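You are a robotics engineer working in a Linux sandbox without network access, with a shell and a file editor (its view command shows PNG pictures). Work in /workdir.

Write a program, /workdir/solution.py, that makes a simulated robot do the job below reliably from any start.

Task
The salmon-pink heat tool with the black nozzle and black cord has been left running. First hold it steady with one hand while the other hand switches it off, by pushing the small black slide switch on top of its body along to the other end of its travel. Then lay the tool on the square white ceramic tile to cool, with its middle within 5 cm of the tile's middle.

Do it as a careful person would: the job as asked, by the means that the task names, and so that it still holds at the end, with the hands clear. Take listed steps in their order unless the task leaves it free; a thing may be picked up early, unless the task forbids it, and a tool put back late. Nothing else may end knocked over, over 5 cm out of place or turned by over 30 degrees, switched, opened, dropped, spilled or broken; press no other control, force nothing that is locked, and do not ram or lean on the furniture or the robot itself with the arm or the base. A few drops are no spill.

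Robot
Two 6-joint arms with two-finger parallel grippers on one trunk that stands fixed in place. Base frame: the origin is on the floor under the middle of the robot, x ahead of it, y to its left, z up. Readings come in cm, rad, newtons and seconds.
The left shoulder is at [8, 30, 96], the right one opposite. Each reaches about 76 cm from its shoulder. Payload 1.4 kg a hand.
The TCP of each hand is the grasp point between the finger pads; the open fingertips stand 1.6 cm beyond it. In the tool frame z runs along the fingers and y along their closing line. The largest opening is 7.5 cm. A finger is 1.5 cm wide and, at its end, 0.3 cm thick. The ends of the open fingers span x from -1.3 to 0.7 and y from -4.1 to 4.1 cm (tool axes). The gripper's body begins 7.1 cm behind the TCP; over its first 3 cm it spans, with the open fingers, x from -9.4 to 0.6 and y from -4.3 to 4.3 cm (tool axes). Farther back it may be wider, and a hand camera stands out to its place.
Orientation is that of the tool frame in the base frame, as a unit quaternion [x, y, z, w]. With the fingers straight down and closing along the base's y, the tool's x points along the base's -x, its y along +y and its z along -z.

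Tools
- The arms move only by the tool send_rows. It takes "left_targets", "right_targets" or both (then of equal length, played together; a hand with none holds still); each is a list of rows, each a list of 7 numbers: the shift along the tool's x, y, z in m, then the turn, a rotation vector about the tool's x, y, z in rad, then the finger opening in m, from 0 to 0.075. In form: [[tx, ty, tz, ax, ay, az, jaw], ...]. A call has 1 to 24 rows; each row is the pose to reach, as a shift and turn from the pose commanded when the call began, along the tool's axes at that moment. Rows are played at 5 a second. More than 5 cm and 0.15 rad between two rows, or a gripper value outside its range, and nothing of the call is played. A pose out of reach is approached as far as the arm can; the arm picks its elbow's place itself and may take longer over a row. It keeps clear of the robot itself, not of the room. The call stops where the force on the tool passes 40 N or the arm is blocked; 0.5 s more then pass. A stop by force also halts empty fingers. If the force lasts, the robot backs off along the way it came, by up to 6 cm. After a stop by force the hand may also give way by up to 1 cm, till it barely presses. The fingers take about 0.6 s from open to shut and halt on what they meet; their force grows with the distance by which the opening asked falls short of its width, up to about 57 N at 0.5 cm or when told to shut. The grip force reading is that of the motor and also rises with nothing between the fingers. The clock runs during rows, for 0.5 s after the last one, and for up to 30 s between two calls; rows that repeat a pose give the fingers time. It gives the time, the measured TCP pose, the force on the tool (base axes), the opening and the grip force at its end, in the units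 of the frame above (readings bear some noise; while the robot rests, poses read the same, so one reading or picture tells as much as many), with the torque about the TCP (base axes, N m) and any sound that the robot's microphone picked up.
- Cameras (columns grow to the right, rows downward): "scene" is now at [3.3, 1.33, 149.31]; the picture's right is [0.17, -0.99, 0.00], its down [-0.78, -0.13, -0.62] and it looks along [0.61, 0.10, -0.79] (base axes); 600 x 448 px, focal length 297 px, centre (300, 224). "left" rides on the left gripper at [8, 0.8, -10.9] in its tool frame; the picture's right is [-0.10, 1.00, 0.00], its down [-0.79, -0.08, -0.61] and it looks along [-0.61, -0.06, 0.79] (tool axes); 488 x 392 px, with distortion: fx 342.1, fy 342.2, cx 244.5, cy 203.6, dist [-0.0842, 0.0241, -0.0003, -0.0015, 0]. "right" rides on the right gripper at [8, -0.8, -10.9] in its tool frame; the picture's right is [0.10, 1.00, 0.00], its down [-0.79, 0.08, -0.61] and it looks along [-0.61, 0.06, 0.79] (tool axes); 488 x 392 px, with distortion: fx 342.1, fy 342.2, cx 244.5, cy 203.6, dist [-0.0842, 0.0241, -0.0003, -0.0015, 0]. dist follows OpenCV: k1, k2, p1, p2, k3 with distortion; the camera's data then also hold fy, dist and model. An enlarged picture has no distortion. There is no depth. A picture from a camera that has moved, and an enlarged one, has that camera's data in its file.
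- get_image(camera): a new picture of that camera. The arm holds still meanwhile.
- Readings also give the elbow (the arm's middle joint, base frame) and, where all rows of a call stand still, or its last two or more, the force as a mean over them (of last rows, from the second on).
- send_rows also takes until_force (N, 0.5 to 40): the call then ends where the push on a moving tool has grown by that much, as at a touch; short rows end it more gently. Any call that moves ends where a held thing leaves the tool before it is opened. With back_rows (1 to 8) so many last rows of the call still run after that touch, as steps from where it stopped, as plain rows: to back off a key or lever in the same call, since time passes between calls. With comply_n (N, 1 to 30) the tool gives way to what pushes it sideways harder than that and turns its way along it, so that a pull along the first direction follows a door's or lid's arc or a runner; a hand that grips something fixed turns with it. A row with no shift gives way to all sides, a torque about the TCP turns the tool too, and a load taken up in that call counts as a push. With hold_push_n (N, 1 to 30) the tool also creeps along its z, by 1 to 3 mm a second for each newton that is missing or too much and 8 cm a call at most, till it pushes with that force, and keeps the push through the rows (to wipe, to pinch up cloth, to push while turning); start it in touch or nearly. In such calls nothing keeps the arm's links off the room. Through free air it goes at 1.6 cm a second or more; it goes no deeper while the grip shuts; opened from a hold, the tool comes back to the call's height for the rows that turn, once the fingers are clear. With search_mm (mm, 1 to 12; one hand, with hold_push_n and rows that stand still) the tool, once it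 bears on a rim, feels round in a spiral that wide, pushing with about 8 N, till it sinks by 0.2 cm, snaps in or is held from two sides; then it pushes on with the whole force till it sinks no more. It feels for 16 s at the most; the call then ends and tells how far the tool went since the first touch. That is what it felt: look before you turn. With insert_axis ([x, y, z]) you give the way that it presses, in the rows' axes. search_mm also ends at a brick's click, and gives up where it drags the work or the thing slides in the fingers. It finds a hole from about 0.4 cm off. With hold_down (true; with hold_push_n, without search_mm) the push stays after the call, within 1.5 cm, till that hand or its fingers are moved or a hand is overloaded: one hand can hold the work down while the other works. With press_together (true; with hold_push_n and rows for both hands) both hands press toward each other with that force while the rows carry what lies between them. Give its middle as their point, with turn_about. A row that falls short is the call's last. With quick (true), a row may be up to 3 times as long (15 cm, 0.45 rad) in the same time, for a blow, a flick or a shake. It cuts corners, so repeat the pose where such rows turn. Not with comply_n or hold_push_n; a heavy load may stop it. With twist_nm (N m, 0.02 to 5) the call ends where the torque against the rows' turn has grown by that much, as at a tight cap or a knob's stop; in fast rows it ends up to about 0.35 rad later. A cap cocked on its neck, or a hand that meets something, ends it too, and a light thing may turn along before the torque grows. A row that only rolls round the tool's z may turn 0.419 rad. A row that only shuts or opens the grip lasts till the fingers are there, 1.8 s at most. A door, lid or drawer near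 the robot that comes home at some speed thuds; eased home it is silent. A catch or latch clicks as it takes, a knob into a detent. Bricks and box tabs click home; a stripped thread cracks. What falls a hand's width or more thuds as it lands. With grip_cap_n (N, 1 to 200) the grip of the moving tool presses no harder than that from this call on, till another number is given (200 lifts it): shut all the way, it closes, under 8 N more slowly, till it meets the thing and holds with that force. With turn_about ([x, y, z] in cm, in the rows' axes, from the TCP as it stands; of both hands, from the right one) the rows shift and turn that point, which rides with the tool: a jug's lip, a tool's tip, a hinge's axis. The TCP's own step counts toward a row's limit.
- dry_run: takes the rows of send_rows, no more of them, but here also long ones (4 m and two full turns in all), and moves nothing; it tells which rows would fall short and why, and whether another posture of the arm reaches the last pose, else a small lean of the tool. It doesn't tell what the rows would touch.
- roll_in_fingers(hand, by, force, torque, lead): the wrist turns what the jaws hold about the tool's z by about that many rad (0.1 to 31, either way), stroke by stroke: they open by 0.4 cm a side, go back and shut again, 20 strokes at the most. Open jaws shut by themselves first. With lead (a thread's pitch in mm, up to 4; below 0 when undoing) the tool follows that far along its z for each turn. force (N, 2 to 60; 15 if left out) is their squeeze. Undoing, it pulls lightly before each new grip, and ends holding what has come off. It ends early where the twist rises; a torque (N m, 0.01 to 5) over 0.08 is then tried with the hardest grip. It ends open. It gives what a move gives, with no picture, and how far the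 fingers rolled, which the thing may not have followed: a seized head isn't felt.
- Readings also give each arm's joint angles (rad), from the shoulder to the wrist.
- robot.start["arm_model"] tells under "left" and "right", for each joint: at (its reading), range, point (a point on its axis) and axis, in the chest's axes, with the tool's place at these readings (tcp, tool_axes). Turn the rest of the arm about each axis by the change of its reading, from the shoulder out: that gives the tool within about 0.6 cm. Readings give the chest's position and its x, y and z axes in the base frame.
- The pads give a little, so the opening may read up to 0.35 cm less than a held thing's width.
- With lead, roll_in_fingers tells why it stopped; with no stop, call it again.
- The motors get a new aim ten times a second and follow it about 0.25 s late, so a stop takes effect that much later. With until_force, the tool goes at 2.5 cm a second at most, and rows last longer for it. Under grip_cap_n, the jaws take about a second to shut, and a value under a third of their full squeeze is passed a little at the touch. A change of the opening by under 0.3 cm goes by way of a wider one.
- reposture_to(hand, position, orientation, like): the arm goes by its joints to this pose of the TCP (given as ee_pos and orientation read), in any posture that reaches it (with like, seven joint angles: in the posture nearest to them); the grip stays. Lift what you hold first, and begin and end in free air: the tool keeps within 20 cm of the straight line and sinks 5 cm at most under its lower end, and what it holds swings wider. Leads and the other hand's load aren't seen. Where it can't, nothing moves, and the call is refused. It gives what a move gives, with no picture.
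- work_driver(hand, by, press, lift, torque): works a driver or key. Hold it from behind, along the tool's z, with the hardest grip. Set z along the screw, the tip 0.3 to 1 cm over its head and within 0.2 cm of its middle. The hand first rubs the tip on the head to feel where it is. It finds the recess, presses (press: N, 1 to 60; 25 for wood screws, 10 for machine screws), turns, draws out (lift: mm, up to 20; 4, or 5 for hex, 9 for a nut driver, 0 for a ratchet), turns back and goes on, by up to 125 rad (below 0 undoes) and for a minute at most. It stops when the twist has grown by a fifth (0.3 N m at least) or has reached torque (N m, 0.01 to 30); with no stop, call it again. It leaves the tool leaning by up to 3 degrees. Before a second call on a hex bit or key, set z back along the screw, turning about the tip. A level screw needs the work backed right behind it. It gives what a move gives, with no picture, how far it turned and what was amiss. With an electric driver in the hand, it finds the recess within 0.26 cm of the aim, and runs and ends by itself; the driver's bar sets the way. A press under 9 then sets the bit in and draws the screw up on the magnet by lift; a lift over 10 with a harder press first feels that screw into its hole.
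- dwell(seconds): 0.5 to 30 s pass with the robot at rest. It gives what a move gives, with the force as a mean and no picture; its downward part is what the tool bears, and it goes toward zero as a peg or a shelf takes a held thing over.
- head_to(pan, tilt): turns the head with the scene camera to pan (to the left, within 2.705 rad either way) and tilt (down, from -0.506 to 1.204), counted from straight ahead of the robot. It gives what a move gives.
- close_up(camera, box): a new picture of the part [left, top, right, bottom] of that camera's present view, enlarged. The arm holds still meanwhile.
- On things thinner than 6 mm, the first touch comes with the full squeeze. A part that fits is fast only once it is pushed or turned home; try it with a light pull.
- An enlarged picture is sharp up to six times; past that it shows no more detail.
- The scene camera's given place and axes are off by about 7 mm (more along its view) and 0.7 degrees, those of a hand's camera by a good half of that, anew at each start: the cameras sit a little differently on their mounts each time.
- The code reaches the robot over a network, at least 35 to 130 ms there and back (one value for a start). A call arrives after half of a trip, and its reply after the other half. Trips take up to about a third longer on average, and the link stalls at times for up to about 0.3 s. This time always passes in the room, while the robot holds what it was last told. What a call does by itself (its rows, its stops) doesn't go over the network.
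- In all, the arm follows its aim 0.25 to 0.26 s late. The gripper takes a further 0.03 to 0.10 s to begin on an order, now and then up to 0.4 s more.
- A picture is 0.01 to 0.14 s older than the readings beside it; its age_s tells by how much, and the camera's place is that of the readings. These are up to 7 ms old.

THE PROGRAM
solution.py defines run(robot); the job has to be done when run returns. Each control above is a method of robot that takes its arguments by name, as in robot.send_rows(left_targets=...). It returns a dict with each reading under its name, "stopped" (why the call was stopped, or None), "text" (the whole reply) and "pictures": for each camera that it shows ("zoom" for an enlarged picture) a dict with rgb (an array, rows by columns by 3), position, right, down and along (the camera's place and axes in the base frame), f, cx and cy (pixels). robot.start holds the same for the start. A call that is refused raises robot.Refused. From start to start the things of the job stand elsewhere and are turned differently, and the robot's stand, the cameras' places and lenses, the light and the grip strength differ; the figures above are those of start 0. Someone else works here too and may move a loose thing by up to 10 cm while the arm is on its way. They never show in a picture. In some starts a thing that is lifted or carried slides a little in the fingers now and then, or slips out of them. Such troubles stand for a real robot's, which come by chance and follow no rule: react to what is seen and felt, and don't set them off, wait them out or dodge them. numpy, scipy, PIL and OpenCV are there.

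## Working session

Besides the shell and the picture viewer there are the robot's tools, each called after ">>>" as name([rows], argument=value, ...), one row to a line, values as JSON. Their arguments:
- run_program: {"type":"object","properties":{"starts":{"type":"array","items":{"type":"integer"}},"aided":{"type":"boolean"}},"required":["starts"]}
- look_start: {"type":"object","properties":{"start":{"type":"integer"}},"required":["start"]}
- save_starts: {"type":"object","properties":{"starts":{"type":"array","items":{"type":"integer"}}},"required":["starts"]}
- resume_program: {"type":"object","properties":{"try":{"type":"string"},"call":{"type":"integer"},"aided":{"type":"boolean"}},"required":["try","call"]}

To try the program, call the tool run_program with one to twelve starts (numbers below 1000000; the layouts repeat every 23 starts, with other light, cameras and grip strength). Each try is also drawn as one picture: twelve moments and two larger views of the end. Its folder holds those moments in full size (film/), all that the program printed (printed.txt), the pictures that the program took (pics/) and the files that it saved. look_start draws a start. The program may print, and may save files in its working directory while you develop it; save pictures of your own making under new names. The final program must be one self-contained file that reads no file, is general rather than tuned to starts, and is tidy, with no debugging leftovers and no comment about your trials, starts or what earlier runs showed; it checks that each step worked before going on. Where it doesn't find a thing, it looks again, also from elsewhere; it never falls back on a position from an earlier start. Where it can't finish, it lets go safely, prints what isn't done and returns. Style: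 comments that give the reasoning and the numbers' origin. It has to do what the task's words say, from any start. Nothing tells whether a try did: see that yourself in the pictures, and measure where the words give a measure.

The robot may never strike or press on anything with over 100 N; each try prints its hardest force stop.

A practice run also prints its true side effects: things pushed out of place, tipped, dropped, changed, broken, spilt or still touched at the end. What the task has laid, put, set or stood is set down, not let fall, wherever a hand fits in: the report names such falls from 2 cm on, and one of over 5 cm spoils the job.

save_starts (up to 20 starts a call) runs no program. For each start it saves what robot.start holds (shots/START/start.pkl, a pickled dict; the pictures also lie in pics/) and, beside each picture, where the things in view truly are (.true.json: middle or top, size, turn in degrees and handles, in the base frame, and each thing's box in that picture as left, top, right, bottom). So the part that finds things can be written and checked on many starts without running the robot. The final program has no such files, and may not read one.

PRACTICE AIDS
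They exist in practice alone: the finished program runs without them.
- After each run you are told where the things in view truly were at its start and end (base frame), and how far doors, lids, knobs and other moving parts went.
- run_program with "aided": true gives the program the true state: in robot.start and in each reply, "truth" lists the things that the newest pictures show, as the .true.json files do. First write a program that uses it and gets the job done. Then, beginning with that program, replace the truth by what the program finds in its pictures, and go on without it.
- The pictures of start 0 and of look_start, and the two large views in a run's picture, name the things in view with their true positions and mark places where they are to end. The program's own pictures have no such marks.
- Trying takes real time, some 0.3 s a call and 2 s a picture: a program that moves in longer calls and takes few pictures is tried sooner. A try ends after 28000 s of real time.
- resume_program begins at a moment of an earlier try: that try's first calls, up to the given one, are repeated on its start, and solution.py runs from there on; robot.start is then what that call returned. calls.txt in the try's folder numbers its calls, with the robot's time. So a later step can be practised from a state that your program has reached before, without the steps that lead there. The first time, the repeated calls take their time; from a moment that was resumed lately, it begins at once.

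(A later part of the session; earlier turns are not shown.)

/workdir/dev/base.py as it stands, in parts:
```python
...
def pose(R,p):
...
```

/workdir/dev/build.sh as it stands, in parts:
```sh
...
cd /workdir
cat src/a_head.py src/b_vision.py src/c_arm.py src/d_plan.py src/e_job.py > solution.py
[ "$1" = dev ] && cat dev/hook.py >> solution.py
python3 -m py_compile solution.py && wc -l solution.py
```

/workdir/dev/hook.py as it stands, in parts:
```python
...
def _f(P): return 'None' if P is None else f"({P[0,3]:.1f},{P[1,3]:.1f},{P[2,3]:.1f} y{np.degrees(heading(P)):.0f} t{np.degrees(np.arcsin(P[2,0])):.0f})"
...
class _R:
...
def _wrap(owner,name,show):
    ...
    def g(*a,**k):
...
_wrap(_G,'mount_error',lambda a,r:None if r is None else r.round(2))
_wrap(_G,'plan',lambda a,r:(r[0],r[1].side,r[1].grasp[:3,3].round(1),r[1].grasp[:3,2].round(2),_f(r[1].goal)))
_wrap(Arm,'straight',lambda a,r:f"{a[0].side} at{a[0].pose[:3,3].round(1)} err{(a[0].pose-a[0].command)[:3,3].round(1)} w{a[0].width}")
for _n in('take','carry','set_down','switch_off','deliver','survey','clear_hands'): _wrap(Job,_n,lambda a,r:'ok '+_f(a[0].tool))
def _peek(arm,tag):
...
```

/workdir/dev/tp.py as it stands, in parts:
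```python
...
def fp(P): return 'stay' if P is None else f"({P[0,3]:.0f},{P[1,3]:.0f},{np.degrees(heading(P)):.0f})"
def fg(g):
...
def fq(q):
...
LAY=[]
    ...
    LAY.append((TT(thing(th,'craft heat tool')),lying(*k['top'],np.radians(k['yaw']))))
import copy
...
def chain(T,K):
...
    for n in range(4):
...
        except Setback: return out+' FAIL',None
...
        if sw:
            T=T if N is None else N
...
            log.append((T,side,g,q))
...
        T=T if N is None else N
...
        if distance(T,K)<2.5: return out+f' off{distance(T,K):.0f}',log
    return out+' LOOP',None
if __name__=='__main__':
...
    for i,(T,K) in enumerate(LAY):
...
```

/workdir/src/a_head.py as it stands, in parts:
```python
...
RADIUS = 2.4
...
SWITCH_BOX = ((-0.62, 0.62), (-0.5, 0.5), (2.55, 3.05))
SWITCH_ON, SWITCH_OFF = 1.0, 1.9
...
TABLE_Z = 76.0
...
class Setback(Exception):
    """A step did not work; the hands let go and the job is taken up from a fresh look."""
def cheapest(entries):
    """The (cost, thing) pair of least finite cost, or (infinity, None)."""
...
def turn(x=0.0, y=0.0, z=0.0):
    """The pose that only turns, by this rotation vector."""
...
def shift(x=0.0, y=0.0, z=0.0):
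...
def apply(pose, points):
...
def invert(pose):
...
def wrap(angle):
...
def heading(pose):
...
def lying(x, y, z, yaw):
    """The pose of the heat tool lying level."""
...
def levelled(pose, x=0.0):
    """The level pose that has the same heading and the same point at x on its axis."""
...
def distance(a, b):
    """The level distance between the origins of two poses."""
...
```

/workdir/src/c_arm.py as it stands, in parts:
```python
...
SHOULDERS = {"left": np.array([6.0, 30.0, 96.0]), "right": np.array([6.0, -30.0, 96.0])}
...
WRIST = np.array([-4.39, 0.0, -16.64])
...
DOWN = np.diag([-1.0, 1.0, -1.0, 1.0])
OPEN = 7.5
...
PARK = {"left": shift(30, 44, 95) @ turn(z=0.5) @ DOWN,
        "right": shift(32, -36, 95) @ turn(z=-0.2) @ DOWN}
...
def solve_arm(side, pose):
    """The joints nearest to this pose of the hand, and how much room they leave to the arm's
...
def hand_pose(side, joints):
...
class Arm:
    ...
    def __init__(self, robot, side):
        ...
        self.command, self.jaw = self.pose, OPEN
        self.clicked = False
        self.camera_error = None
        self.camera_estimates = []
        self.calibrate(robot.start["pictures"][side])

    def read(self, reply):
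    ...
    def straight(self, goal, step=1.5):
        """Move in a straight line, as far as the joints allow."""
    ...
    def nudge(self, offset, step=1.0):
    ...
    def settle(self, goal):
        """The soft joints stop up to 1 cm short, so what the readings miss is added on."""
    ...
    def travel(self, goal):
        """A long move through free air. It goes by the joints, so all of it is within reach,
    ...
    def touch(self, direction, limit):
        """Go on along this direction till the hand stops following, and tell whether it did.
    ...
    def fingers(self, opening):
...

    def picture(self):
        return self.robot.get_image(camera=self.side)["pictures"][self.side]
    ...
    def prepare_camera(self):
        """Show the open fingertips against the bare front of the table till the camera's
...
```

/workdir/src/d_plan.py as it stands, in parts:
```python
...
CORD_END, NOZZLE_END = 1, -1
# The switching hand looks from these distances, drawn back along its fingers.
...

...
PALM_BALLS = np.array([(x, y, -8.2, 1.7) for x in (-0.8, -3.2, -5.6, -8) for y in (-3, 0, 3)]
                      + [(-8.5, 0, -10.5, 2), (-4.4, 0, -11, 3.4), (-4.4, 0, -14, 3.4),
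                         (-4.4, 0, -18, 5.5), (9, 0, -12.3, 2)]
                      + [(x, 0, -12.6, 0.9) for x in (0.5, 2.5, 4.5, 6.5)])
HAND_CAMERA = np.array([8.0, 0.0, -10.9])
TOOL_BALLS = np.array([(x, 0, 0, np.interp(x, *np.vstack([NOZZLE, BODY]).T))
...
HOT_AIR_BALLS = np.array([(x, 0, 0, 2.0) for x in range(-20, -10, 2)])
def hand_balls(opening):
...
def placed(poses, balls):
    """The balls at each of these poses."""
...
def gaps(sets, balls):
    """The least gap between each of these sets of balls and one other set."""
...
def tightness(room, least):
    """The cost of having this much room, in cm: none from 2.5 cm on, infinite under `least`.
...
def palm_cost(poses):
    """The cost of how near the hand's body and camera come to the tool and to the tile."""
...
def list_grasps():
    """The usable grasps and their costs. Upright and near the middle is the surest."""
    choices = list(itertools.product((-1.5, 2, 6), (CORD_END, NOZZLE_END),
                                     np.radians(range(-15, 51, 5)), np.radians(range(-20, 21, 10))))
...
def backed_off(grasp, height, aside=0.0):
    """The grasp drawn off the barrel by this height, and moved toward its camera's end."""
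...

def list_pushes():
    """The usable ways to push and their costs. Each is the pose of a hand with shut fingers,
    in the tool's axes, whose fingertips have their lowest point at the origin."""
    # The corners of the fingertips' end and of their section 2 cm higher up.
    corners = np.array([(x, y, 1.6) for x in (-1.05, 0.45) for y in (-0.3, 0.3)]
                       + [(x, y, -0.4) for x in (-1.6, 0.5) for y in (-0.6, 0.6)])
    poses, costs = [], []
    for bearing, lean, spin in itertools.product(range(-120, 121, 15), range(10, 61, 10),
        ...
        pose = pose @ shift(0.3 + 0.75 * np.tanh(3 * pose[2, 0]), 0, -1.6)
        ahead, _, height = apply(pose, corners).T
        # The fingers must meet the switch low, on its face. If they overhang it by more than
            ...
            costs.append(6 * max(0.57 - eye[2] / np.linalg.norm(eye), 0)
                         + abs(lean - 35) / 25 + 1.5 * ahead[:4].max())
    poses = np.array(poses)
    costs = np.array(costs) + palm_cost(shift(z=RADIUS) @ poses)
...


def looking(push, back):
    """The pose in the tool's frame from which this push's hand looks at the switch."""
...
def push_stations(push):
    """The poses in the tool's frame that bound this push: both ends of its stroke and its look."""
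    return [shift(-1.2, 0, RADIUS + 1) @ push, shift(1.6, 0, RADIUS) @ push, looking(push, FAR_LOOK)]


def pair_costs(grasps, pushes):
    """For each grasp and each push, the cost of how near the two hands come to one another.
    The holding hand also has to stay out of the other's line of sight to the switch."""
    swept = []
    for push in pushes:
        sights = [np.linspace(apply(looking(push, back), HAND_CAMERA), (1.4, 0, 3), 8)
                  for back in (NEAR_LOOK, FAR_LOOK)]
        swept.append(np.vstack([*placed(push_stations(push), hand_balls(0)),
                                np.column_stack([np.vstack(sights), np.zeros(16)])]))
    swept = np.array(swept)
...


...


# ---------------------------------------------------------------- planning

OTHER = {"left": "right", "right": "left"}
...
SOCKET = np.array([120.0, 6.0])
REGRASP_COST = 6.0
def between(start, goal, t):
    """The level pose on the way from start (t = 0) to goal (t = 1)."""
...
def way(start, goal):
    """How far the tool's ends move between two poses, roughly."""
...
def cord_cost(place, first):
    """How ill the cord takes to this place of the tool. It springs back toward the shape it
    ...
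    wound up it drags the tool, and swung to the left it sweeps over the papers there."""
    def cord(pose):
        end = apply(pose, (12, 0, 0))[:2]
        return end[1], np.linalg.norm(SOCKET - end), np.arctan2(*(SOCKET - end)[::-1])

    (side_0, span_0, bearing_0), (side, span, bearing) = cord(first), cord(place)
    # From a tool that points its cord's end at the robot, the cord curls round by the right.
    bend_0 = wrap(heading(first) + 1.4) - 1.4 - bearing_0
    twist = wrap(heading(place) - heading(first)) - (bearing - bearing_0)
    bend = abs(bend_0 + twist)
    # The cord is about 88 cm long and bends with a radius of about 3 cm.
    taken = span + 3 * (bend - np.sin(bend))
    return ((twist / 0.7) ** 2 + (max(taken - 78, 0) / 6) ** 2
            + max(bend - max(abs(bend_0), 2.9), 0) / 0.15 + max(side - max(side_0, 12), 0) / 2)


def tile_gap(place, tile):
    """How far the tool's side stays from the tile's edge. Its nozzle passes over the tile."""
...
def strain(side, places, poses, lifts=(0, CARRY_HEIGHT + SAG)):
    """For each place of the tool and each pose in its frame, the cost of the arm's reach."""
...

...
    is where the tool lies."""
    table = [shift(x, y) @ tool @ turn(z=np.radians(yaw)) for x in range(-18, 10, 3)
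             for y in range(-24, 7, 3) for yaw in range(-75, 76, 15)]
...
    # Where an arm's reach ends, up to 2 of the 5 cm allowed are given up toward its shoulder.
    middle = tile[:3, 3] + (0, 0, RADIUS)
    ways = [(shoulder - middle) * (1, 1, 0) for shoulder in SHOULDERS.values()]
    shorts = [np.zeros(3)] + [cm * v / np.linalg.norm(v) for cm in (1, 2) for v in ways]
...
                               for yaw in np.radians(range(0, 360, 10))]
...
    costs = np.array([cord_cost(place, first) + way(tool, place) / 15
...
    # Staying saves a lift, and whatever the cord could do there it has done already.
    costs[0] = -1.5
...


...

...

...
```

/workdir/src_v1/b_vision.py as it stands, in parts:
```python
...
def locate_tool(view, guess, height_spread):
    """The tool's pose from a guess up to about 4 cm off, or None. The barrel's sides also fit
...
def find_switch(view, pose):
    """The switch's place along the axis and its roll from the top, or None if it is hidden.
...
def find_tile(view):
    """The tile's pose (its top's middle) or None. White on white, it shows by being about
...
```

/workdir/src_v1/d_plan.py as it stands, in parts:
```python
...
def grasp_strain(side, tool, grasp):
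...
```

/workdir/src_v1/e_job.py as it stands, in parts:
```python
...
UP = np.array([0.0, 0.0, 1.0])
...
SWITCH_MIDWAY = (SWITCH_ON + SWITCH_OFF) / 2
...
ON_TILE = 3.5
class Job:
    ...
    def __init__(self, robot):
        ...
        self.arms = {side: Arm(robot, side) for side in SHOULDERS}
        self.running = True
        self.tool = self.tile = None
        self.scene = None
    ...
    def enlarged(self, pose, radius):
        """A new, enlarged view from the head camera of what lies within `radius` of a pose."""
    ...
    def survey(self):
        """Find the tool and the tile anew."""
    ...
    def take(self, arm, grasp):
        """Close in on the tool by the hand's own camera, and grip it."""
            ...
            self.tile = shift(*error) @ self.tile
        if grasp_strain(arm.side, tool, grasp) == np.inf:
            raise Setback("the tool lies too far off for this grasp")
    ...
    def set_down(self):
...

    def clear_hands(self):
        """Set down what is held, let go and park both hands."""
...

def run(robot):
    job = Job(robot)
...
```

```bash
cd /workdir; python3 - <<'EOF'
s=open('src/d_plan.py').read()
s=s.replace("FAR_LOOK, NEAR_LOOK = 8.0, 3.5","FAR_LOOK, NEAR_LOOK = 9.0, 3.5")
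s=s.replace("itertools.product((-1.5, 2, 5, 6.3), (CORD_END, NOZZLE_END),","itertools.product((-1.5, 2, 6), (CORD_END, NOZZLE_END),")
a=s.index("    poses = np.array(poses)\n    costs = np.array(costs) + palm_cost"); b=s.index("def looking")
s=s[:a]+'''    poses = np.array(poses)
    costs = np.array(costs) + palm_cost(shift(z=RADIUS) @ poses)
    return poses[costs < 3.5], costs[costs < 3.5]


'''+s[b:]
a=s.index("def pair_costs"); b=s.index("# ---------------------------------------------------------------- planning")
s=s[:a]+'''def pair_costs(grasps, pushes):
    """For each grasp and each push, the cost of how near the two hands come to one another.
    The holding hand also has to stay out of the other's line of sight to the switch."""
    swept = []
    for push in pushes:
        sights = [np.linspace(apply(looking(push, back), HAND_CAMERA), (1.4, 0, 3), 8)
                  for back in (NEAR_LOOK, FAR_LOOK)]
        swept.append(np.vstack([*placed(push_stations(push), hand_balls(0)),
                                np.column_stack([np.vstack(sights), np.zeros(16)])]))
    swept = np.array(swept)
    # Only a grasp behind the switch leaves room for the other hand.
    room = [gaps(swept, balls) if grasp[0, 3] > 4 else np.zeros(len(swept))
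            for grasp, balls in zip(grasps, placed(grasps, hand_balls(2 * RADIUS)))]
    return 2.5 * tightness(np.array(room), 1.5)


def likeness(poses, pose):
    """How like this pose the others are: 1 for the same, a third at 2 cm or 20 degrees off."""
    change = poses - pose
    return np.exp(-np.sum(change[:, :3, :3] ** 2, axis=(1, 2)) / 0.24
                  - np.sum(change[:, :3, 3] ** 2, axis=1) / 4)


'''+s[b:]
a=s.index("class Plan:")
s=s[:a]+'''def list_places(tool, tile, first):
    """Places for the tool with their costs, and which of them are on the tile. The first one
    is where the tool lies."""
    table = [shift(x, y) @ tool @ turn(z=np.radians(yaw)) for x in range(-18, 10, 3)
             for y in range(-24, 7, 3) for yaw in range(-75, 76, 15)]
    # Past the tile the table ends, and nearer than 38 cm the hands would crowd the trunk.
    table = [place for place in table if place[0, 3] > 38 and place[1, 3] > tile[1, 3]
             and tile_gap(place, tile) > 1 and cord_cost(place, first) < 9]
    # Where an arm's reach ends, up to 2 of the 5 cm allowed are given up toward its shoulder.
    middle = tile[:3, 3] + (0, 0, RADIUS)
    ways = [(shoulder - middle) * (1, 1, 0) for shoulder in SHOULDERS.values()]
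    shorts = [np.zeros(3)] + [cm * v / np.linalg.norm(v) for cm in (1, 2) for v in ways]
    places = [tool, *table] + [lying(*middle + short, yaw) for short in shorts
                               for yaw in np.radians(range(0, 360, 10))]
    on_tile = np.arange(len(places)) > len(table)
    costs = np.array([cord_cost(place, first) + way(tool, place) / 15
                      + 2 * there * distance(place, tile) for place, there in zip(places, on_tile)])
    # Staying saves a lift, and whatever the cord could do there it has done already.
    costs[0] = -1.5
    return np.array(places), costs, on_tile


class Planner:
    """Chooses grasps, pushes and places by what the whole rest of the job costs. A grasp either
    serves the next step, or brings the tool to a place on the table from which another does.
    Arrays of costs have a row for each place and a column for each grasp."""

    def __init__(self):
        self.grasps, costs = list_grasps()
        self.grasp_costs = {side: costs.copy() for side in OTHER}
        self.in_hot_air = gaps(placed(self.grasps, PALM_BALLS), HOT_AIR_BALLS) < 0.5
        self.pushes, self.push_costs = list_pushes()
        self.stations = np.array([push_stations(push) for push in self.pushes])
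        self.pair_costs = pair_costs(self.grasps, self.pushes)
        self.first = None
        self.places = self.pick = self.bring = self.release = self.work = None

    def pushing(self, side, places):
        """For each of these places, what each push costs this hand."""
        return self.push_costs + np.max([strain(side, places, stations, (0,))
                                         for stations in self.stations.swapaxes(0, 1)], axis=0)

    def update(self, tool, tile, running):
        self.first = tool if self.first is None else self.first
        self.places, costs, on_tile = list_places(tool, tile, self.first)
        halfway = [between(tool, place, 0.5) for place in self.places]
        self.pick, self.bring, self.work, arrive = {}, {}, {}, {}
        for side in OTHER:
            reach = strain(side, self.places, self.grasps)
            self.pick[side] = reach + self.grasp_costs[side]
            arrive[side] = reach + costs[:, None]
            # On the way from here the wrist may meet its stop.
            self.bring[side] = arrive[side] + strain(side, halfway, self.grasps) / 2
            self.work[side] = np.full(reach.shape, np.inf)

        def taking_anew(step):
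            return REGRASP_COST + np.min([self.pick[side] + step[side].min(axis=0)
                                          for side in OTHER], axis=(0, 2))

        # What is left to do once the tool is let go at each place.
        self.release = np.where(on_tile, 0, taking_anew({side: arrive[side][on_tile]
                                                         for side in OTHER}))
        if not running:
            return
        for side in OTHER:
            self.pick[side] += 6 * self.in_hot_air
            pushing = self.pushing(OTHER[side], self.places[~on_tile])
            onward = (self.bring[side] + self.release[:, None]).min(axis=0)
            # What is left to do if the tool is held at each place for switching off.
            for index, pairs in enumerate(self.pair_costs):
                fit = pairs < np.inf
                self.work[side][~on_tile, index] = onward[index] + (
                    pushing[:, fit] + pairs[fit]).min(axis=1, initial=np.inf)
        self.release = np.where(on_tile, np.inf, taking_anew({side: arrive[side] + self.work[side]
                                                              for side in OTHER}))

    def onward(self, side):
        return self.bring[side] + np.minimum(self.work[side], self.release[:, None])

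    def choose_grasp(self):
        """The hand and the number of the best grasp. Grasps like it then count as worse, so
        that a setback is not repeated the same way."""
        totals = {side: self.pick[side][0] + self.onward(side).min(axis=0) for side in OTHER}
        side = cheapest((costs.min(), side) for side, costs in totals.items())[1]
        if side is None:
            raise Setback("no grasp reaches the tool")
        index = totals[side].argmin()
        self.grasp_costs[side] += 2 * likeness(self.grasps, self.grasps[index])
        return side, index

    def choose_place(self, side, index):
        """Where this grasp takes the tool next (None if it stays), and whether it is to be
        switched off there."""
        costs = self.onward(side)[:, index]
        best = costs.argmin()
        if costs[best] == np.inf:
            raise Setback("this grasp leads nowhere")
        return self.places[best] if best else None, self.work[side][best, index] <= self.release[best]

    def choose_push(self, side, index, tool):
        """The best push of this hand while the other holds the tool by that grasp."""
        costs = self.pushing(side, [tool])[0] + self.pair_costs[index]
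        if costs.min() == np.inf:
            raise Setback(f"the {side} hand does not reach the switch")
        push = self.pushes[costs.argmin()]
        self.push_costs += 2 * likeness(self.pushes, push)
        return push
'''
open('src/d_plan.py','w').write(s)
t=open('dev/tp.py').read()
a=t.index('def chain')
t=t[:a]+'''import copy
P0=Planner()
def world_balls(side,pose,opening):
    j=solve_arm(side,pose)[0]; pose=hand_pose(side,j)
    F=pose@shift(*WRIST)@invert(turn(x=j[4])@turn(z=j[5])@DOWN)
    hb=hand_balls(opening).copy(); hb[hb[:,3]==5.5,3]=4.5
    return np.vstack([placed([pose],hb)[0],placed([F],np.array([(4,0,0,3.6),(7.5,0,0,3.6),(0,0,7.4,4.5),(0,0,12,4.5)]))[0]])
def sweep(T,side,G,Q):
    o=OTHER[side]; H=world_balls(side,T@G,4.8)
    st=[gaps(world_balls(o,T@s,0)[None],H)[0] for s in push_stations(Q)]
    def raised(pose): return solve_arm(o,pose)[0]-(0,max(TABLE_Z+17-pose[2,3],0)/45,0,0,0,0)
    E=T@looking(Q,FAR_LOOK); stops=[raised(PARK[o]),raised(E),solve_arm(o,E)[0]]
    tr=[min(gaps(world_balls(o,hand_pose(o,a+t*(b-a)),0)[None],H)[0] for t in np.linspace(0,1,30)) for a,b in zip(stops,stops[1:])]
    return min(st),min(tr)
def chain(T,K):
    out=fp(T)+' tile'+fp(K); running=True; log=[]; p=copy.deepcopy(P0)
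    for n in range(4):
        p.update(T,K,running)
        try: side,g=p.choose_grasp()
        except Setback: return out+' FAIL',None
        G=p.grasps[g]
        out+=f" | {side[0]}{fg(G)} s{strain(side,[T],[G])[0,0]:.1f}"
        N,sw=p.choose_place(side,g)
        if sw:
            T=T if N is None else N
            pc=p.pushing(OTHER[side],[T])[0]; q=(pc+p.pair_costs[g]).argmin(); Q=p.pushes[q]
            out+=f" W{fp(N)} {fq(Q)} gap{2.5-p.pair_costs[g,q]/3.75:.1f}/%.1f/%.1f"%sweep(T,side,G,Q)+f" s{pc[q]-p.push_costs[q]:.1f} c{p.push_costs[q]:.1f}"
            log.append((T,side,g,q))
            running=False; p.update(T,K,running); N,sw=p.choose_place(side,g)
        T=T if N is None else N
        out+=f" ->{fp(N)} s{strain(side,[T],[G])[0,0]:.1f} cord{cord_cost(T,p.first):.1f}"
        if distance(T,K)<2.5: return out+f' off{distance(T,K):.0f}',log
    return out+' LOOP',None
if __name__=='__main__':
    print(len(P0.grasps),len(P0.pushes),np.isfinite(P0.pair_costs).any(1).sum(),time.time()-t0)
    for i,(T,K) in enumerate(LAY):
        t0=time.time(); o,l=chain(T,K); print(i,o,round(time.time()-t0,1),flush=True)
'''
open('dev/tp.py','w').write(t)
EOF
cd dev; time python3 tp.py
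```

```text
389 767 93 4.917975425720215
0 (64,15,82) tile(62,-9,38) | l[C x6 l35 r-20] s2.3 W(55,9,82) <b-30 l40 s-75> gap2.5/2.6/7.1 s0.0 c0.7 ->(62,-9,120) s0.0 cord0.1 off0 4.1
1 (54,18,35) tile(69,-4,93) | l[N x6 l5 r-20] s0.0 Wstay <b30 l60 s-120> gap2.5/3.4/5.6 s0.0 c2.1 ->stay s0.0 cord0.0 | r[N x-2 l50 r10] s0.2 ->(69,-4,20) s0.6 cord1.2 off0 6.0
2 (55,9,0) tile(54,-9,72) | l[N x6 l30 r-20] s0.0 Wstay <b45 l50 s-105> gap1.8/1.8/5.6 s0.0 c1.2 ->(53,-8,30) s2.1 cord0.2 off2 2.2
3 (56,14,-1) tile(64,-12,-32) | l[N x6 l30 r-20] s0.0 Wstay <b45 l50 s-105> gap1.8/1.8/5.6 s0.0 c1.2 ->(50,8,-1) s0.0 cord0.0 | r[N x-2 l35 r0] s0.0 ->(64,-12,20) s0.0 cord0.0 off0 6.1
4 (52,17,-160) tile(45,-7,-16) | r[C x6 l45 r-10] s0.0 Wstay <b75 l40 s75> gap2.5/2.9/6.8 s0.0 c0.9 ->(45,-7,-90) s0.0 cord1.8 off0 2.1
5 (58,20,-1) tile(49,-7,172) | l[N x6 l30 r-20] s0.0 W(58,14,14) <b45 l60 s-120> gap2.4/2.4/5.5 s0.0 c2.1 ->(49,-7,20) s0.0 cord0.0 off0 4.2
6 (66,14,122) tile(68,-9,-147) | l[C x6 l50 r10] s0.0 Wstay <b-90 l60 s-105> gap2.5/2.6/6.7 s0.6 c3.0 ->(68,-9,150) s0.9 cord0.0 off0 3.5
7 (60,16,49) tile(59,-10,111) | l[N x6 l15 r-20] s0.0 W(48,10,49) <b45 l50 s-105> gap2.5/3.1/5.7 s0.0 c1.2 ->stay s0.0 cord0.0 | r[N x2 l35 r0] s0.0 ->(59,-10,50) s0.0 cord0.4 off0 5.1
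8 (57,8,77) tile(52,-16,-123) | l[C x6 l35 r-20] s0.0 Wstay <b-30 l40 s-75> gap2.5/2.6/7.1 s0.0 c0.7 ->(52,-16,90) s0.0 cord0.0 off0 4.2
9 (60,17,31) tile(48,-11,-120) | l[N x6 l25 r-20] s0.0 W(54,11,31) <b45 l50 s-120> gap2.4/2.4/5.3 s0.0 c1.0 ->(48,-11,50) s0.8 cord0.0 off0 5.0
10 (45,1,-95) tile(59,-15,168) | r[C x6 l35 r-0] s0.0 Wstay <b0 l40 s90> gap2.5/3.2/7.8 s0.0 c0.5 ->(59,-15,-100) s0.0 cord0.2 off0 1.7
11 (62,10,131) tile(58,-13,-112) | l[C x6 l45 r10] s0.0 Wstay <b-90 l50 s-75> gap2.5/2.9/6.2 s0.2 c1.7 ->(58,-13,150) s0.0 cord2.5 off0 3.0
12 (57,24,-18) tile(68,-3,-13) | l[N x6 l25 r20] s0.0 W(39,6,27) <b-45 l50 s120> gap2.4/2.4/-6.5 s0.0 c1.0 ->stay s0.0 cord0.7 | r[N x-2 l50 r0] s0.0 ->(68,-3,20) s0.0 cord0.1 off0 5.0
13 (63,8,-178) tile(49,-15,176) | r[C x6 l45 r-10] s0.0 W(63,8,-148) <b90 l50 s75> gap2.5/2.9/6.2 s0.0 c1.7 ->(49,-15,-100) s0.0 cord2.6 off0 3.3
14 (46,15,166) tile(52,-9,166) | l[C x6 l35 r10] s0.0 Wstay <b-75 l50 s-90> gap2.5/2.7/6.1 s0.0 c1.8 ->(52,-9,-160) s0.0 cord4.3 off0 1.4
15 (53,14,-173) tile(68,-8,-170) | r[C x6 l45 r-10] s0.0 Wstay <b90 l50 s75> gap2.5/2.9/6.2 s0.0 c1.7 ->(68,-8,-150) s0.0 cord0.0 off0 2.9
16 (56,25,-45) tile(67,4,149) | l[N x6 l20 r20] s0.0 W(38,7,30) <b-45 l40 s120> gap2.3/2.3/-4.4 s0.0 c0.7 ->stay s0.0 cord3.0 | l[N x-2 l45 r-10] s0.0 ->(67,4,-10) s0.2 cord0.2 off0 4.0
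17 (54,12,83) tile(45,-17,-155) | l[C x6 l35 r-0] s0.0 Wstay <b-30 l40 s-75> gap2.5/2.7/7.1 s0.0 c0.7 ->(45,-17,90) s0.0 cord0.2 off0 5.1
18 (53,21,-178) tile(57,-13,-81) | r[C x6 l50 r-20] s0.0 Wstay <b105 l30 s75> gap2.3/2.5/5.4 s0.0 c0.9 ->(57,-13,-120) s0.0 cord0.5 off0 3.3
19 (61,16,-79) tile(57,-8,141) | l[N x2 l35 r10] s0.0 ->(52,16,-79) s0.0 cord0.0 | r[C x6 l35 r20] s0.0 Wstay <b0 l40 s90> gap2.5/3.4/7.9 s0.0 c0.5 ->(57,-8,-70) s0.0 cord0.1 off0 6.1
20 (55,15,58) tile(57,-15,92) | l[N x6 l-15 r-20] s0.6 W(52,15,58) <b0 l40 s-90> gap2.5/3.0/5.5 s0.0 c0.5 ->(56,-14,80) s3.1 cord0.0 off1 5.2
21 (55,15,32) tile(52,-12,128) | l[N x6 l10 r-20] s0.0 W(52,15,32) <b45 l50 s-120> gap2.5/3.2/5.9 s0.0 c1.0 ->(52,-12,70) s2.2 cord0.2 off0 4.3
22 (64,14,141) tile(48,-10,169) | l[C x6 l45 r10] s0.0 W(62,8,141) <b-90 l50 s-90> gap2.4/3.1/6.0 s0.0 c1.7 ->(48,-10,-160) s0.0 cord7.9 off0 3.8
real	1m36.693s
user	2m19.455s
sys	0m8.717s
```

```bash
cd /workdir; python3 - <<'EOF'
s=open('src/d_plan.py').read()
a=s.index("    def cord(pose):"); b=s.index("def tile_gap")
s=s[:a]+'''    def cord(pose):
        end = apply(pose, (12, 0, 0))[:2]
        x, y = SOCKET - end
        # From a tool that points its cord's end at the robot, the cord curls round by the right.
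        bend = (wrap(heading(first) + 1.4) - 1.4 + wrap(heading(pose) - heading(first))
                - np.arctan2(y, x))
        # The length taken up, with a bend of about 3 cm radius. The whole cord has some 88 cm.
        return end[1], bend, np.hypot(x, y) + 3 * abs(bend - np.sin(bend))

    (side_0, bend_0, length_0), (side, bend, length) = cord(first), cord(place)
    return (((bend - bend_0) / 0.7) ** 2
            + (max(length - 78, 0) / 6) ** 2 + 1.5 * max(length - max(length_0, 87), 0)
            + max(abs(bend) - max(abs(bend_0), 2.9), 0) / 0.15 + max(side - max(side_0, 12), 0) / 2)


'''+s[b:]
s=s.replace('''def list_places(''','''def wrist_sides(side, places, poses):
    """For each place and each pose in the tool's frame, how far the wrist is out to its side."""
    return np.sign(SHOULDERS[side][1]) * np.asarray(places)[:, 1] @ (poses @ (*WRIST, 1)).T


def list_places(''')
a=s.index("    def pushing(self"); b=s.index("    def update")
s=s[:a]+'''    def pushing(self, side, places):
        """For each grasp of the other hand in turn, what each push costs this hand at each of
        these places, and which pushes those are."""
        costs = self.push_costs + np.max([strain(side, places, stations, (0,))
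                                          for stations in self.stations.swapaxes(0, 1)], axis=0)
        own = wrist_sides(side, places, self.stations[:, 1])
        for pairs, other in zip(self.pair_costs, wrist_sides(OTHER[side], places, self.grasps).T):
            fit = np.flatnonzero(pairs < np.inf)
            # With each wrist on its own side, the arms do not cross on their way.
            yield np.where(own[:, fit] + other[:, None] > 6, costs[:, fit] + pairs[fit], np.inf), fit

'''+s[b:]
a=s.index("            pushing = self.pushing(OTHER[side], self.places[~on_tile])"); b=s.index("        self.release = np.where(on_tile, np.inf")
s=s[:a]+'''            # What is left to do if the tool is held at each place for switching off.
            pushing = [pushes.min(axis=1, initial=np.inf)
                       for pushes, _ in self.pushing(OTHER[side], self.places[~on_tile])]
            self.work[side][~on_tile] = (np.transpose(pushing)
                                         + (self.bring[side] + self.release[:, None]).min(axis=0))
'''+s[b:]
a=s.index("        costs = self.pushing(side, [tool])[0]"); b=s.index("        self.push_costs += 2")
s=s[:a]+'''        costs, fit = list(self.pushing(side, [tool]))[index]
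        if costs.min(initial=np.inf) == np.inf:
            raise Setback(f"the {side} hand does not reach the switch")
        push = self.pushes[fit[costs.argmin()]]
'''+s[b:]
open('src/d_plan.py','w').write(s)
t=open('dev/tp.py').read()
t=t.replace("pc=p.pushing(OTHER[side],[T])[0]; q=(pc+p.pair_costs[g]).argmin(); Q=p.pushes[q]","cs,fit=list(p.pushing(OTHER[side],[T]))[g]; q=fit[cs.argmin()]; Q=p.pushes[q]")
t=t.replace("{pc[q]-p.push_costs[q]:.1f}","{cs.min()-p.pair_costs[g,q]-p.push_costs[q]:.1f}")
t=t.replace("    for i,(T,K) in enumerate(LAY):\n","    for i,(T,K) in enumerate(LAY):\n        if sys.argv[1:] and str(i) not in sys.argv[1:]: continue\n")
open('dev/tp.py','w').write(t)
EOF
cd dev; export OMP_NUM_THREADS=1; (python3 tp.py 0 1 2 3 4 5 6 7 8 9 10 > /tmp/a.txt &  python3 tp.py 11 12 13 14 15 16 17 18 19 20 21 22 > /tmp/b.txt; wait); cat /tmp/a.txt /tmp/b.txt | grep -E "^(4|5|11|12|13|14|16|18|19|22) "; cat /tmp/a.txt /tmp/b.txt | grep -c off
```

```text
4 (52,17,-160) tile(45,-7,-16) | r[C x6 l45 r-10] s0.0 Wstay <b75 l40 s75> gap2.5/2.9/6.8 s0.0 c0.9 ->(45,-7,-90) s0.0 cord1.8 off0 2.1
5 (58,20,-1) tile(49,-7,172) | l[N x6 l30 r-20] s0.0 W(58,14,14) <b45 l60 s-120> gap2.4/2.4/5.5 s0.0 c2.1 ->(49,-7,20) s0.0 cord0.0 off0 4.7
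11 (62,10,131) tile(58,-13,-112) | l[C x6 l45 r10] s0.0 Wstay <b-90 l50 s-75> gap2.5/2.9/6.2 s0.2 c1.7 ->(58,-13,150) s0.0 cord2.5 off0 2.7
12 (57,24,-18) tile(68,-3,-13) | l[N x6 l30 r-10] s0.0 W(57,12,12) <b45 l60 s-120> gap1.8/1.8/4.3 s0.0 c2.1 ->stay s0.0 cord0.4 | r[N x-2 l50 r10] s0.0 ->(68,-3,10) s0.0 cord0.0 off0 6.2
13 (63,8,-178) tile(49,-15,176) | r[C x6 l45 r-10] s0.0 W(63,8,-148) <b90 l50 s75> gap2.5/2.9/6.2 s0.0 c1.7 ->(49,-15,-100) s0.0 cord2.6 off0 3.3
14 (46,15,166) tile(52,-9,166) | l[C x6 l35 r10] s0.0 Wstay <b-75 l50 s-90> gap2.5/2.7/6.1 s0.0 c1.8 ->(52,-9,-160) s0.0 cord4.3 off0 1.6
16 (56,25,-45) tile(67,4,149) | l[N x6 l30 r-10] s1.7 W(50,10,15) <b45 l60 s-120> gap1.8/1.8/4.3 s0.0 c2.1 ->stay s0.0 cord2.0 | l[N x-2 l45 r-10] s0.0 ->(67,4,-10) s0.2 cord0.2 off0 4.3
18 (53,21,-178) tile(57,-13,-81) | r[C x6 l50 r-20] s0.0 Wstay <b105 l30 s75> gap2.3/2.5/5.4 s0.0 c0.9 ->(57,-13,-120) s0.0 cord0.5 off0 3.1
19 (61,16,-79) tile(57,-8,141) | l[N x2 l35 r10] s0.0 ->(52,16,-79) s0.0 cord0.0 | r[C x6 l35 r20] s0.0 Wstay <b0 l40 s90> gap2.5/3.4/7.9 s0.0 c0.5 ->(57,-8,-70) s0.0 cord0.1 off0 5.6
22 (64,14,141) tile(48,-10,169) | l[C x6 l35 r20] s0.1 Wstay <b-75 l60 s90> gap2.4/2.4/8.1 s1.5 c2.9 ->(48,-10,-140) s0.1 cord12.9 off0 3.3
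23
```

```bash
cd /workdir; python3 - <<'EOF'
s=open('src/d_plan.py').read()
s=s.replace('''    # The corners of the fingertips' end and of their section 2 cm higher up.
    corners = np.array([(x, y, 1.6) for x in (-1.05, 0.45) for y in (-0.3, 0.3)]
                       + [(x, y, -0.4) for x in (-1.6, 0.5) for y in (-0.6, 0.6)])
''','')
s=s.replace("apply(pose, corners).T","apply(pose, np.vstack([TIP_END, TIP_SHANK])).T")
s=s.replace("1.5 * ahead[:4].max())","1.5 * lead(pose))")
s=s.replace('''def list_pushes():''','''def lead(push):
    """How far the fingertips' end stands ahead of their lowest point, toward the cord."""
    return apply(push, TIP_END)[:, 0].max()


def list_pushes():''')
s=s.replace('''HAND_CAMERA =''','''# The corners of the shut fingertips' end, and of their section 2 cm higher up.
TIP_END = np.array([(x, y, 1.6) for x in (-1.05, 0.45) for y in (-0.3, 0.3)])
TIP_SHANK = np.array([(x, y, -0.4) for x in (-1.6, 0.5) for y in (-0.6, 0.6)])
HAND_CAMERA =''')
s=s.replace("    return [shift(-1.2, 0, RADIUS + 1) @ push, shift(1.6, 0, RADIUS) @ push, looking(push, FAR_LOOK)]",
"    return [shift(-0.7 - lead(push), 0, RADIUS + 1.2) @ push,\n            shift(1.7 - lead(push), 0, RADIUS) @ push, looking(push, FAR_LOOK)]")
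open('src/d_plan.py','w').write(s)

s=open('src/c_arm.py').read()
s=s.replace('''        self.clicked = False
        self.camera_error = None''','''        self.clicked = False
        self.way_out = None
        self.camera_error = None''')
s=s.replace('''    def picture(self):''','''    def park(self):
        """Leave the work by the way out that was noted for it, and go aside."""
        way_out, self.way_out = self.way_out, None
        if way_out is not None:
            self.straight(way_out)
        self.travel(PARK[self.side])
        if self.jaw != OPEN:
            self.fingers(OPEN)

    def picture(self):''')
open('src/c_arm.py','w').write(s)

s=open('src/e_job.py').read()
s=s.replace('''        self.running = True
''','''        self.planner = Planner()
        self.running = True
''',1)
s=s.replace("if grasp_strain(arm.side, tool, grasp) == np.inf:","if strain(arm.side, [tool], [grasp]) == np.inf:")
a=s.index("    def clear_hands(self):"); b=s.index("def run(robot):")
s=s[:a]+'''    def move_on(self, number):
        """Bring the held tool to its next place, and tell whether it is to be switched off there.
        The tile is looked for before and after the carry, since someone may have moved it."""
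        switching = False
        for _ in range(4):
            tile = find_tile(self.enlarged(self.tile, 22))
            if self.lifted and (tile is None or distance(tile, self.tile) < 2):
                break
            self.tile = self.tile if tile is None else tile
            self.planner.update(self.tool, self.tile, self.running)
            place, switching = self.planner.choose_place(self.carrier.side, number)
            if place is None:
                break
            self.carry(place)
        if self.lifted:
            self.set_down()
        return switching

    def clear_hands(self):
        """Set down what is held, let go and park both hands."""
        for arm in self.arms.values():
            if arm is not self.carrier:
                arm.park()
        if self.carrier is not None:
            arm = self.carrier
            if self.lifted and arm.width > 1:
                self.set_down()
            # With the pressure taken off first, the hand stays put as the fingers open.
            arm.nudge((arm.pose - arm.command)[:3, 3])
            arm.fingers(OPEN)
            self.carrier, self.lifted = None, False
            arm.way_out = arm.command @ invert(self.grasp) @ backed_off(self.grasp, 7.5, 1)
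            arm.park()

    # ------------------------------------------------------------ the switch

    def switch_off(self, number):
        """With one hand holding the tool down, slide the switch with the other."""
        self.carrier.nudge(-1.2 * UP)
        arm = self.arms[OTHER[self.carrier.side]]
        arm.prepare_camera()
        arm.fingers(0)
        push = self.planner.choose_push(arm.side, number, self.tool)
        far = self.tool @ looking(push, FAR_LOOK)
        arm.travel(far)
        arm.way_out = far
        tool = locate_tool(arm.view(), self.tool, 1.5)
        if tool is None:
            raise Setback(f"the {arm.side} hand does not see the tool")
        tool, switch = self.look_at_switch(arm, tool, push)
        for _ in range(3):
            self.check_hold()
            if switch is None:
                raise Setback("the switch is hidden")
            clicked = self.slide_switch(arm, tool, switch, push)
            tool, switch = self.look_at_switch(arm, tool, push)
            if clicked if switch is None else switch[0] > SWITCH_MIDWAY + 0.1:
                self.running = False
                arm.park()
                return
        raise Setback("the switch did not move")

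    @staticmethod
    def look_at_switch(arm, tool, push):
        arm.straight(levelled(tool) @ looking(push, NEAR_LOOK))
        view = arm.view()
        tool = locate_tool(view, tool, 0.8)
        if tool is None:
            raise Setback(f"the {arm.side} hand lost sight of the tool")
        return tool, find_switch(view, tool)

    @staticmethod
    def slide_switch(arm, tool, switch, push):
        """Set the fingertips on the barrel before the switch and slide them toward the cord.
        Riding on the barrel, they cannot pass over the switch, which is only 0.6 cm high."""
        place, roll = switch
        frame = levelled(tool, place) @ turn(x=roll)
        along, across, outward = frame[:3, :3].T

        def tip(pose):
            return (invert(frame) @ pose @ invert(push))[:3, 3] + (lead(push), 0, 0)

        start = place + SWITCH_BOX[0][0] - 1.1 - lead(push)
        arm.settle(frame @ shift(start, 0, RADIUS + 1.4) @ turn(x=-roll) @ push)
        # The first 2 cm take up the joints' friction, which would pass for a touch.
        arm.nudge(-2 * outward, step=0.5)
        arm.clicked = False
        if arm.touch(-outward, 2.5):
            for _ in range(14):
                x, y, _ = tip(arm.pose)
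                # A hand that trails its command by 2 cm pushes with some 10 N: the end stop.
                if arm.clicked or x > SWITCH_OFF + 0.5 or tip(arm.command)[0] - x > 2:
                    break
                arm.nudge(0.4 * along - np.clip(0.6 * y, -0.3, 0.3) * across)
            arm.nudge(0.3 * along)
        # More up than back, or fingertips that lie on the switch might drag it along.
        arm.nudge((arm.pose - arm.command)[:3, 3] + 2 * outward - 0.8 * along)
        return arm.clicked

    # ------------------------------------------------------------ one round

    def advance(self):
        """Look at the table and do what one grasp can do. Tell whether all was done already."""
        self.survey()
        if not self.running and distance(self.tool, self.tile) < ON_TILE:
            return True
        self.planner.update(self.tool, self.tile, self.running)
        side, number = self.planner.choose_grasp()
        print(f"The {side} hand takes the tool.")
        self.take(self.arms[side], self.planner.grasps[number])
        if self.move_on(number):
            self.switch_off(number)
            print("The tool is switched off.")
            self.move_on(number)
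        return False


'''+s[b:]
open('src/e_job.py','w').write(s)

h=open('dev/hook.py').read()
a=h.index("_wrap(_G,'plan'"); b=h.index("_wrap(Arm,'straight'")
h=h[:a]+'''def _fg(g):
    R=g[:3,:3]; roll=np.degrees(np.arctan(R[2,1]/R[1,1])); end='C' if g[0,0]>0 else 'N'
    return f"[{end} x{g[0,3]:.0f} l{np.degrees(np.arcsin(-R[0,2]*np.sign(g[0,0]))):.0f} r{roll:.0f}]"
def _fq(q):
    b=np.arctan2(q[1,2],q[0,2]); l=np.arccos(-q[2,2]); r=turn(y=l)@turn(z=-b)@q@DOWN
    return f"<b{np.degrees(b):.0f} l{np.degrees(l):.0f} s{np.degrees(heading(r)):.0f}>"
_wrap(Planner,'choose_grasp',lambda a,r:r[0]+_fg(a[0].grasps[r[1]]))
_wrap(Planner,'choose_place',lambda a,r:(_f(r[0]),bool(r[1])))
_wrap(Planner,'choose_push',lambda a,r:_fq(r))
'''+h[b:]
h=h.replace("'switch_off','deliver',","'switch_off','move_on',")
open('dev/hook.py','w').write(h)
EOF
dev/build.sh dev; cd dev; export OMP_NUM_THREADS=1; (python3 tp.py 1 2 3 5 7 > /tmp/a.txt &  python3 tp.py 9 12 16 20 21 > /tmp/b.txt; wait); cat /tmp/a.txt /tmp/b.txt
```

```text
1287 solution.py
389 767 97 4.8860368728637695
1 (54,18,35) tile(69,-4,93) | l[N x6 l5 r-20] s0.0 Wstay <b30 l60 s-120> gap2.5/3.5/5.6 s0.0 c2.1 ->stay s0.0 cord0.0 | r[N x-2 l50 r10] s0.2 ->(69,-4,20) s0.6 cord1.2 off0 5.9
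2 (55,9,0) tile(54,-9,72) | l[N x6 l30 r-20] s0.0 Wstay <b45 l50 s-105> gap2.1/2.1/5.6 s0.0 c1.2 ->(53,-8,30) s2.1 cord0.2 off2 2.3
3 (56,14,-1) tile(64,-12,-32) | l[N x6 l30 r-20] s0.0 Wstay <b45 l50 s-105> gap2.1/2.1/5.6 s0.0 c1.2 ->(50,8,-1) s0.0 cord0.0 | r[N x-2 l35 r0] s0.0 ->(64,-12,20) s0.0 cord0.0 off0 5.8
5 (58,20,-1) tile(49,-7,172) | l[N x6 l30 r-20] s0.0 W(58,14,14) <b45 l60 s-120> gap2.5/2.5/5.5 s0.0 c2.1 ->(49,-7,20) s0.0 cord0.0 off0 4.0
7 (60,16,49) tile(59,-10,111) | l[N x6 l15 r-20] s0.0 W(48,10,49) <b45 l50 s-105> gap2.5/3.4/5.7 s0.0 c1.2 ->stay s0.0 cord0.0 | r[N x2 l35 r0] s0.0 ->(59,-10,50) s0.0 cord0.4 off0 4.7
389 767 97 4.886584520339966
9 (60,17,31) tile(48,-11,-120) | l[N x6 l25 r-20] s0.0 W(54,11,31) <b45 l50 s-120> gap2.5/2.5/5.3 s0.0 c1.0 ->(48,-11,50) s0.8 cord0.0 off0 4.7
12 (57,24,-18) tile(68,-3,-13) | l[N x6 l30 r-10] s0.0 W(57,12,12) <b45 l60 s-120> gap1.8/1.9/4.3 s-0.0 c2.1 ->stay s0.0 cord0.4 | r[N x-2 l50 r10] s0.0 ->(68,-3,10) s0.0 cord0.0 off0 5.5
16 (56,25,-45) tile(67,4,149) | l[N x6 l30 r-10] s1.7 W(53,22,-45) <b75 l60 s90> gap1.5/1.9/5.5 s0.1 c2.9 ->stay s0.0 cord0.0 | l[N x-2 l45 r10] s0.0 ->(67,4,-40) s0.2 cord0.2 off0 4.8
20 (55,15,58) tile(57,-15,92) | l[N x6 l-15 r-20] s0.6 W(52,15,58) <b0 l40 s-90> gap2.5/3.1/5.5 s0.0 c0.5 ->(56,-14,80) s3.1 cord0.0 off1 4.2
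21 (55,15,32) tile(52,-12,128) | l[N x6 l10 r-20] s0.0 Wstay <b45 l60 s-120> gap2.5/4.0/6.6 s0.5 c2.1 ->(52,-12,70) s2.2 cord0.2 off0 3.6
```

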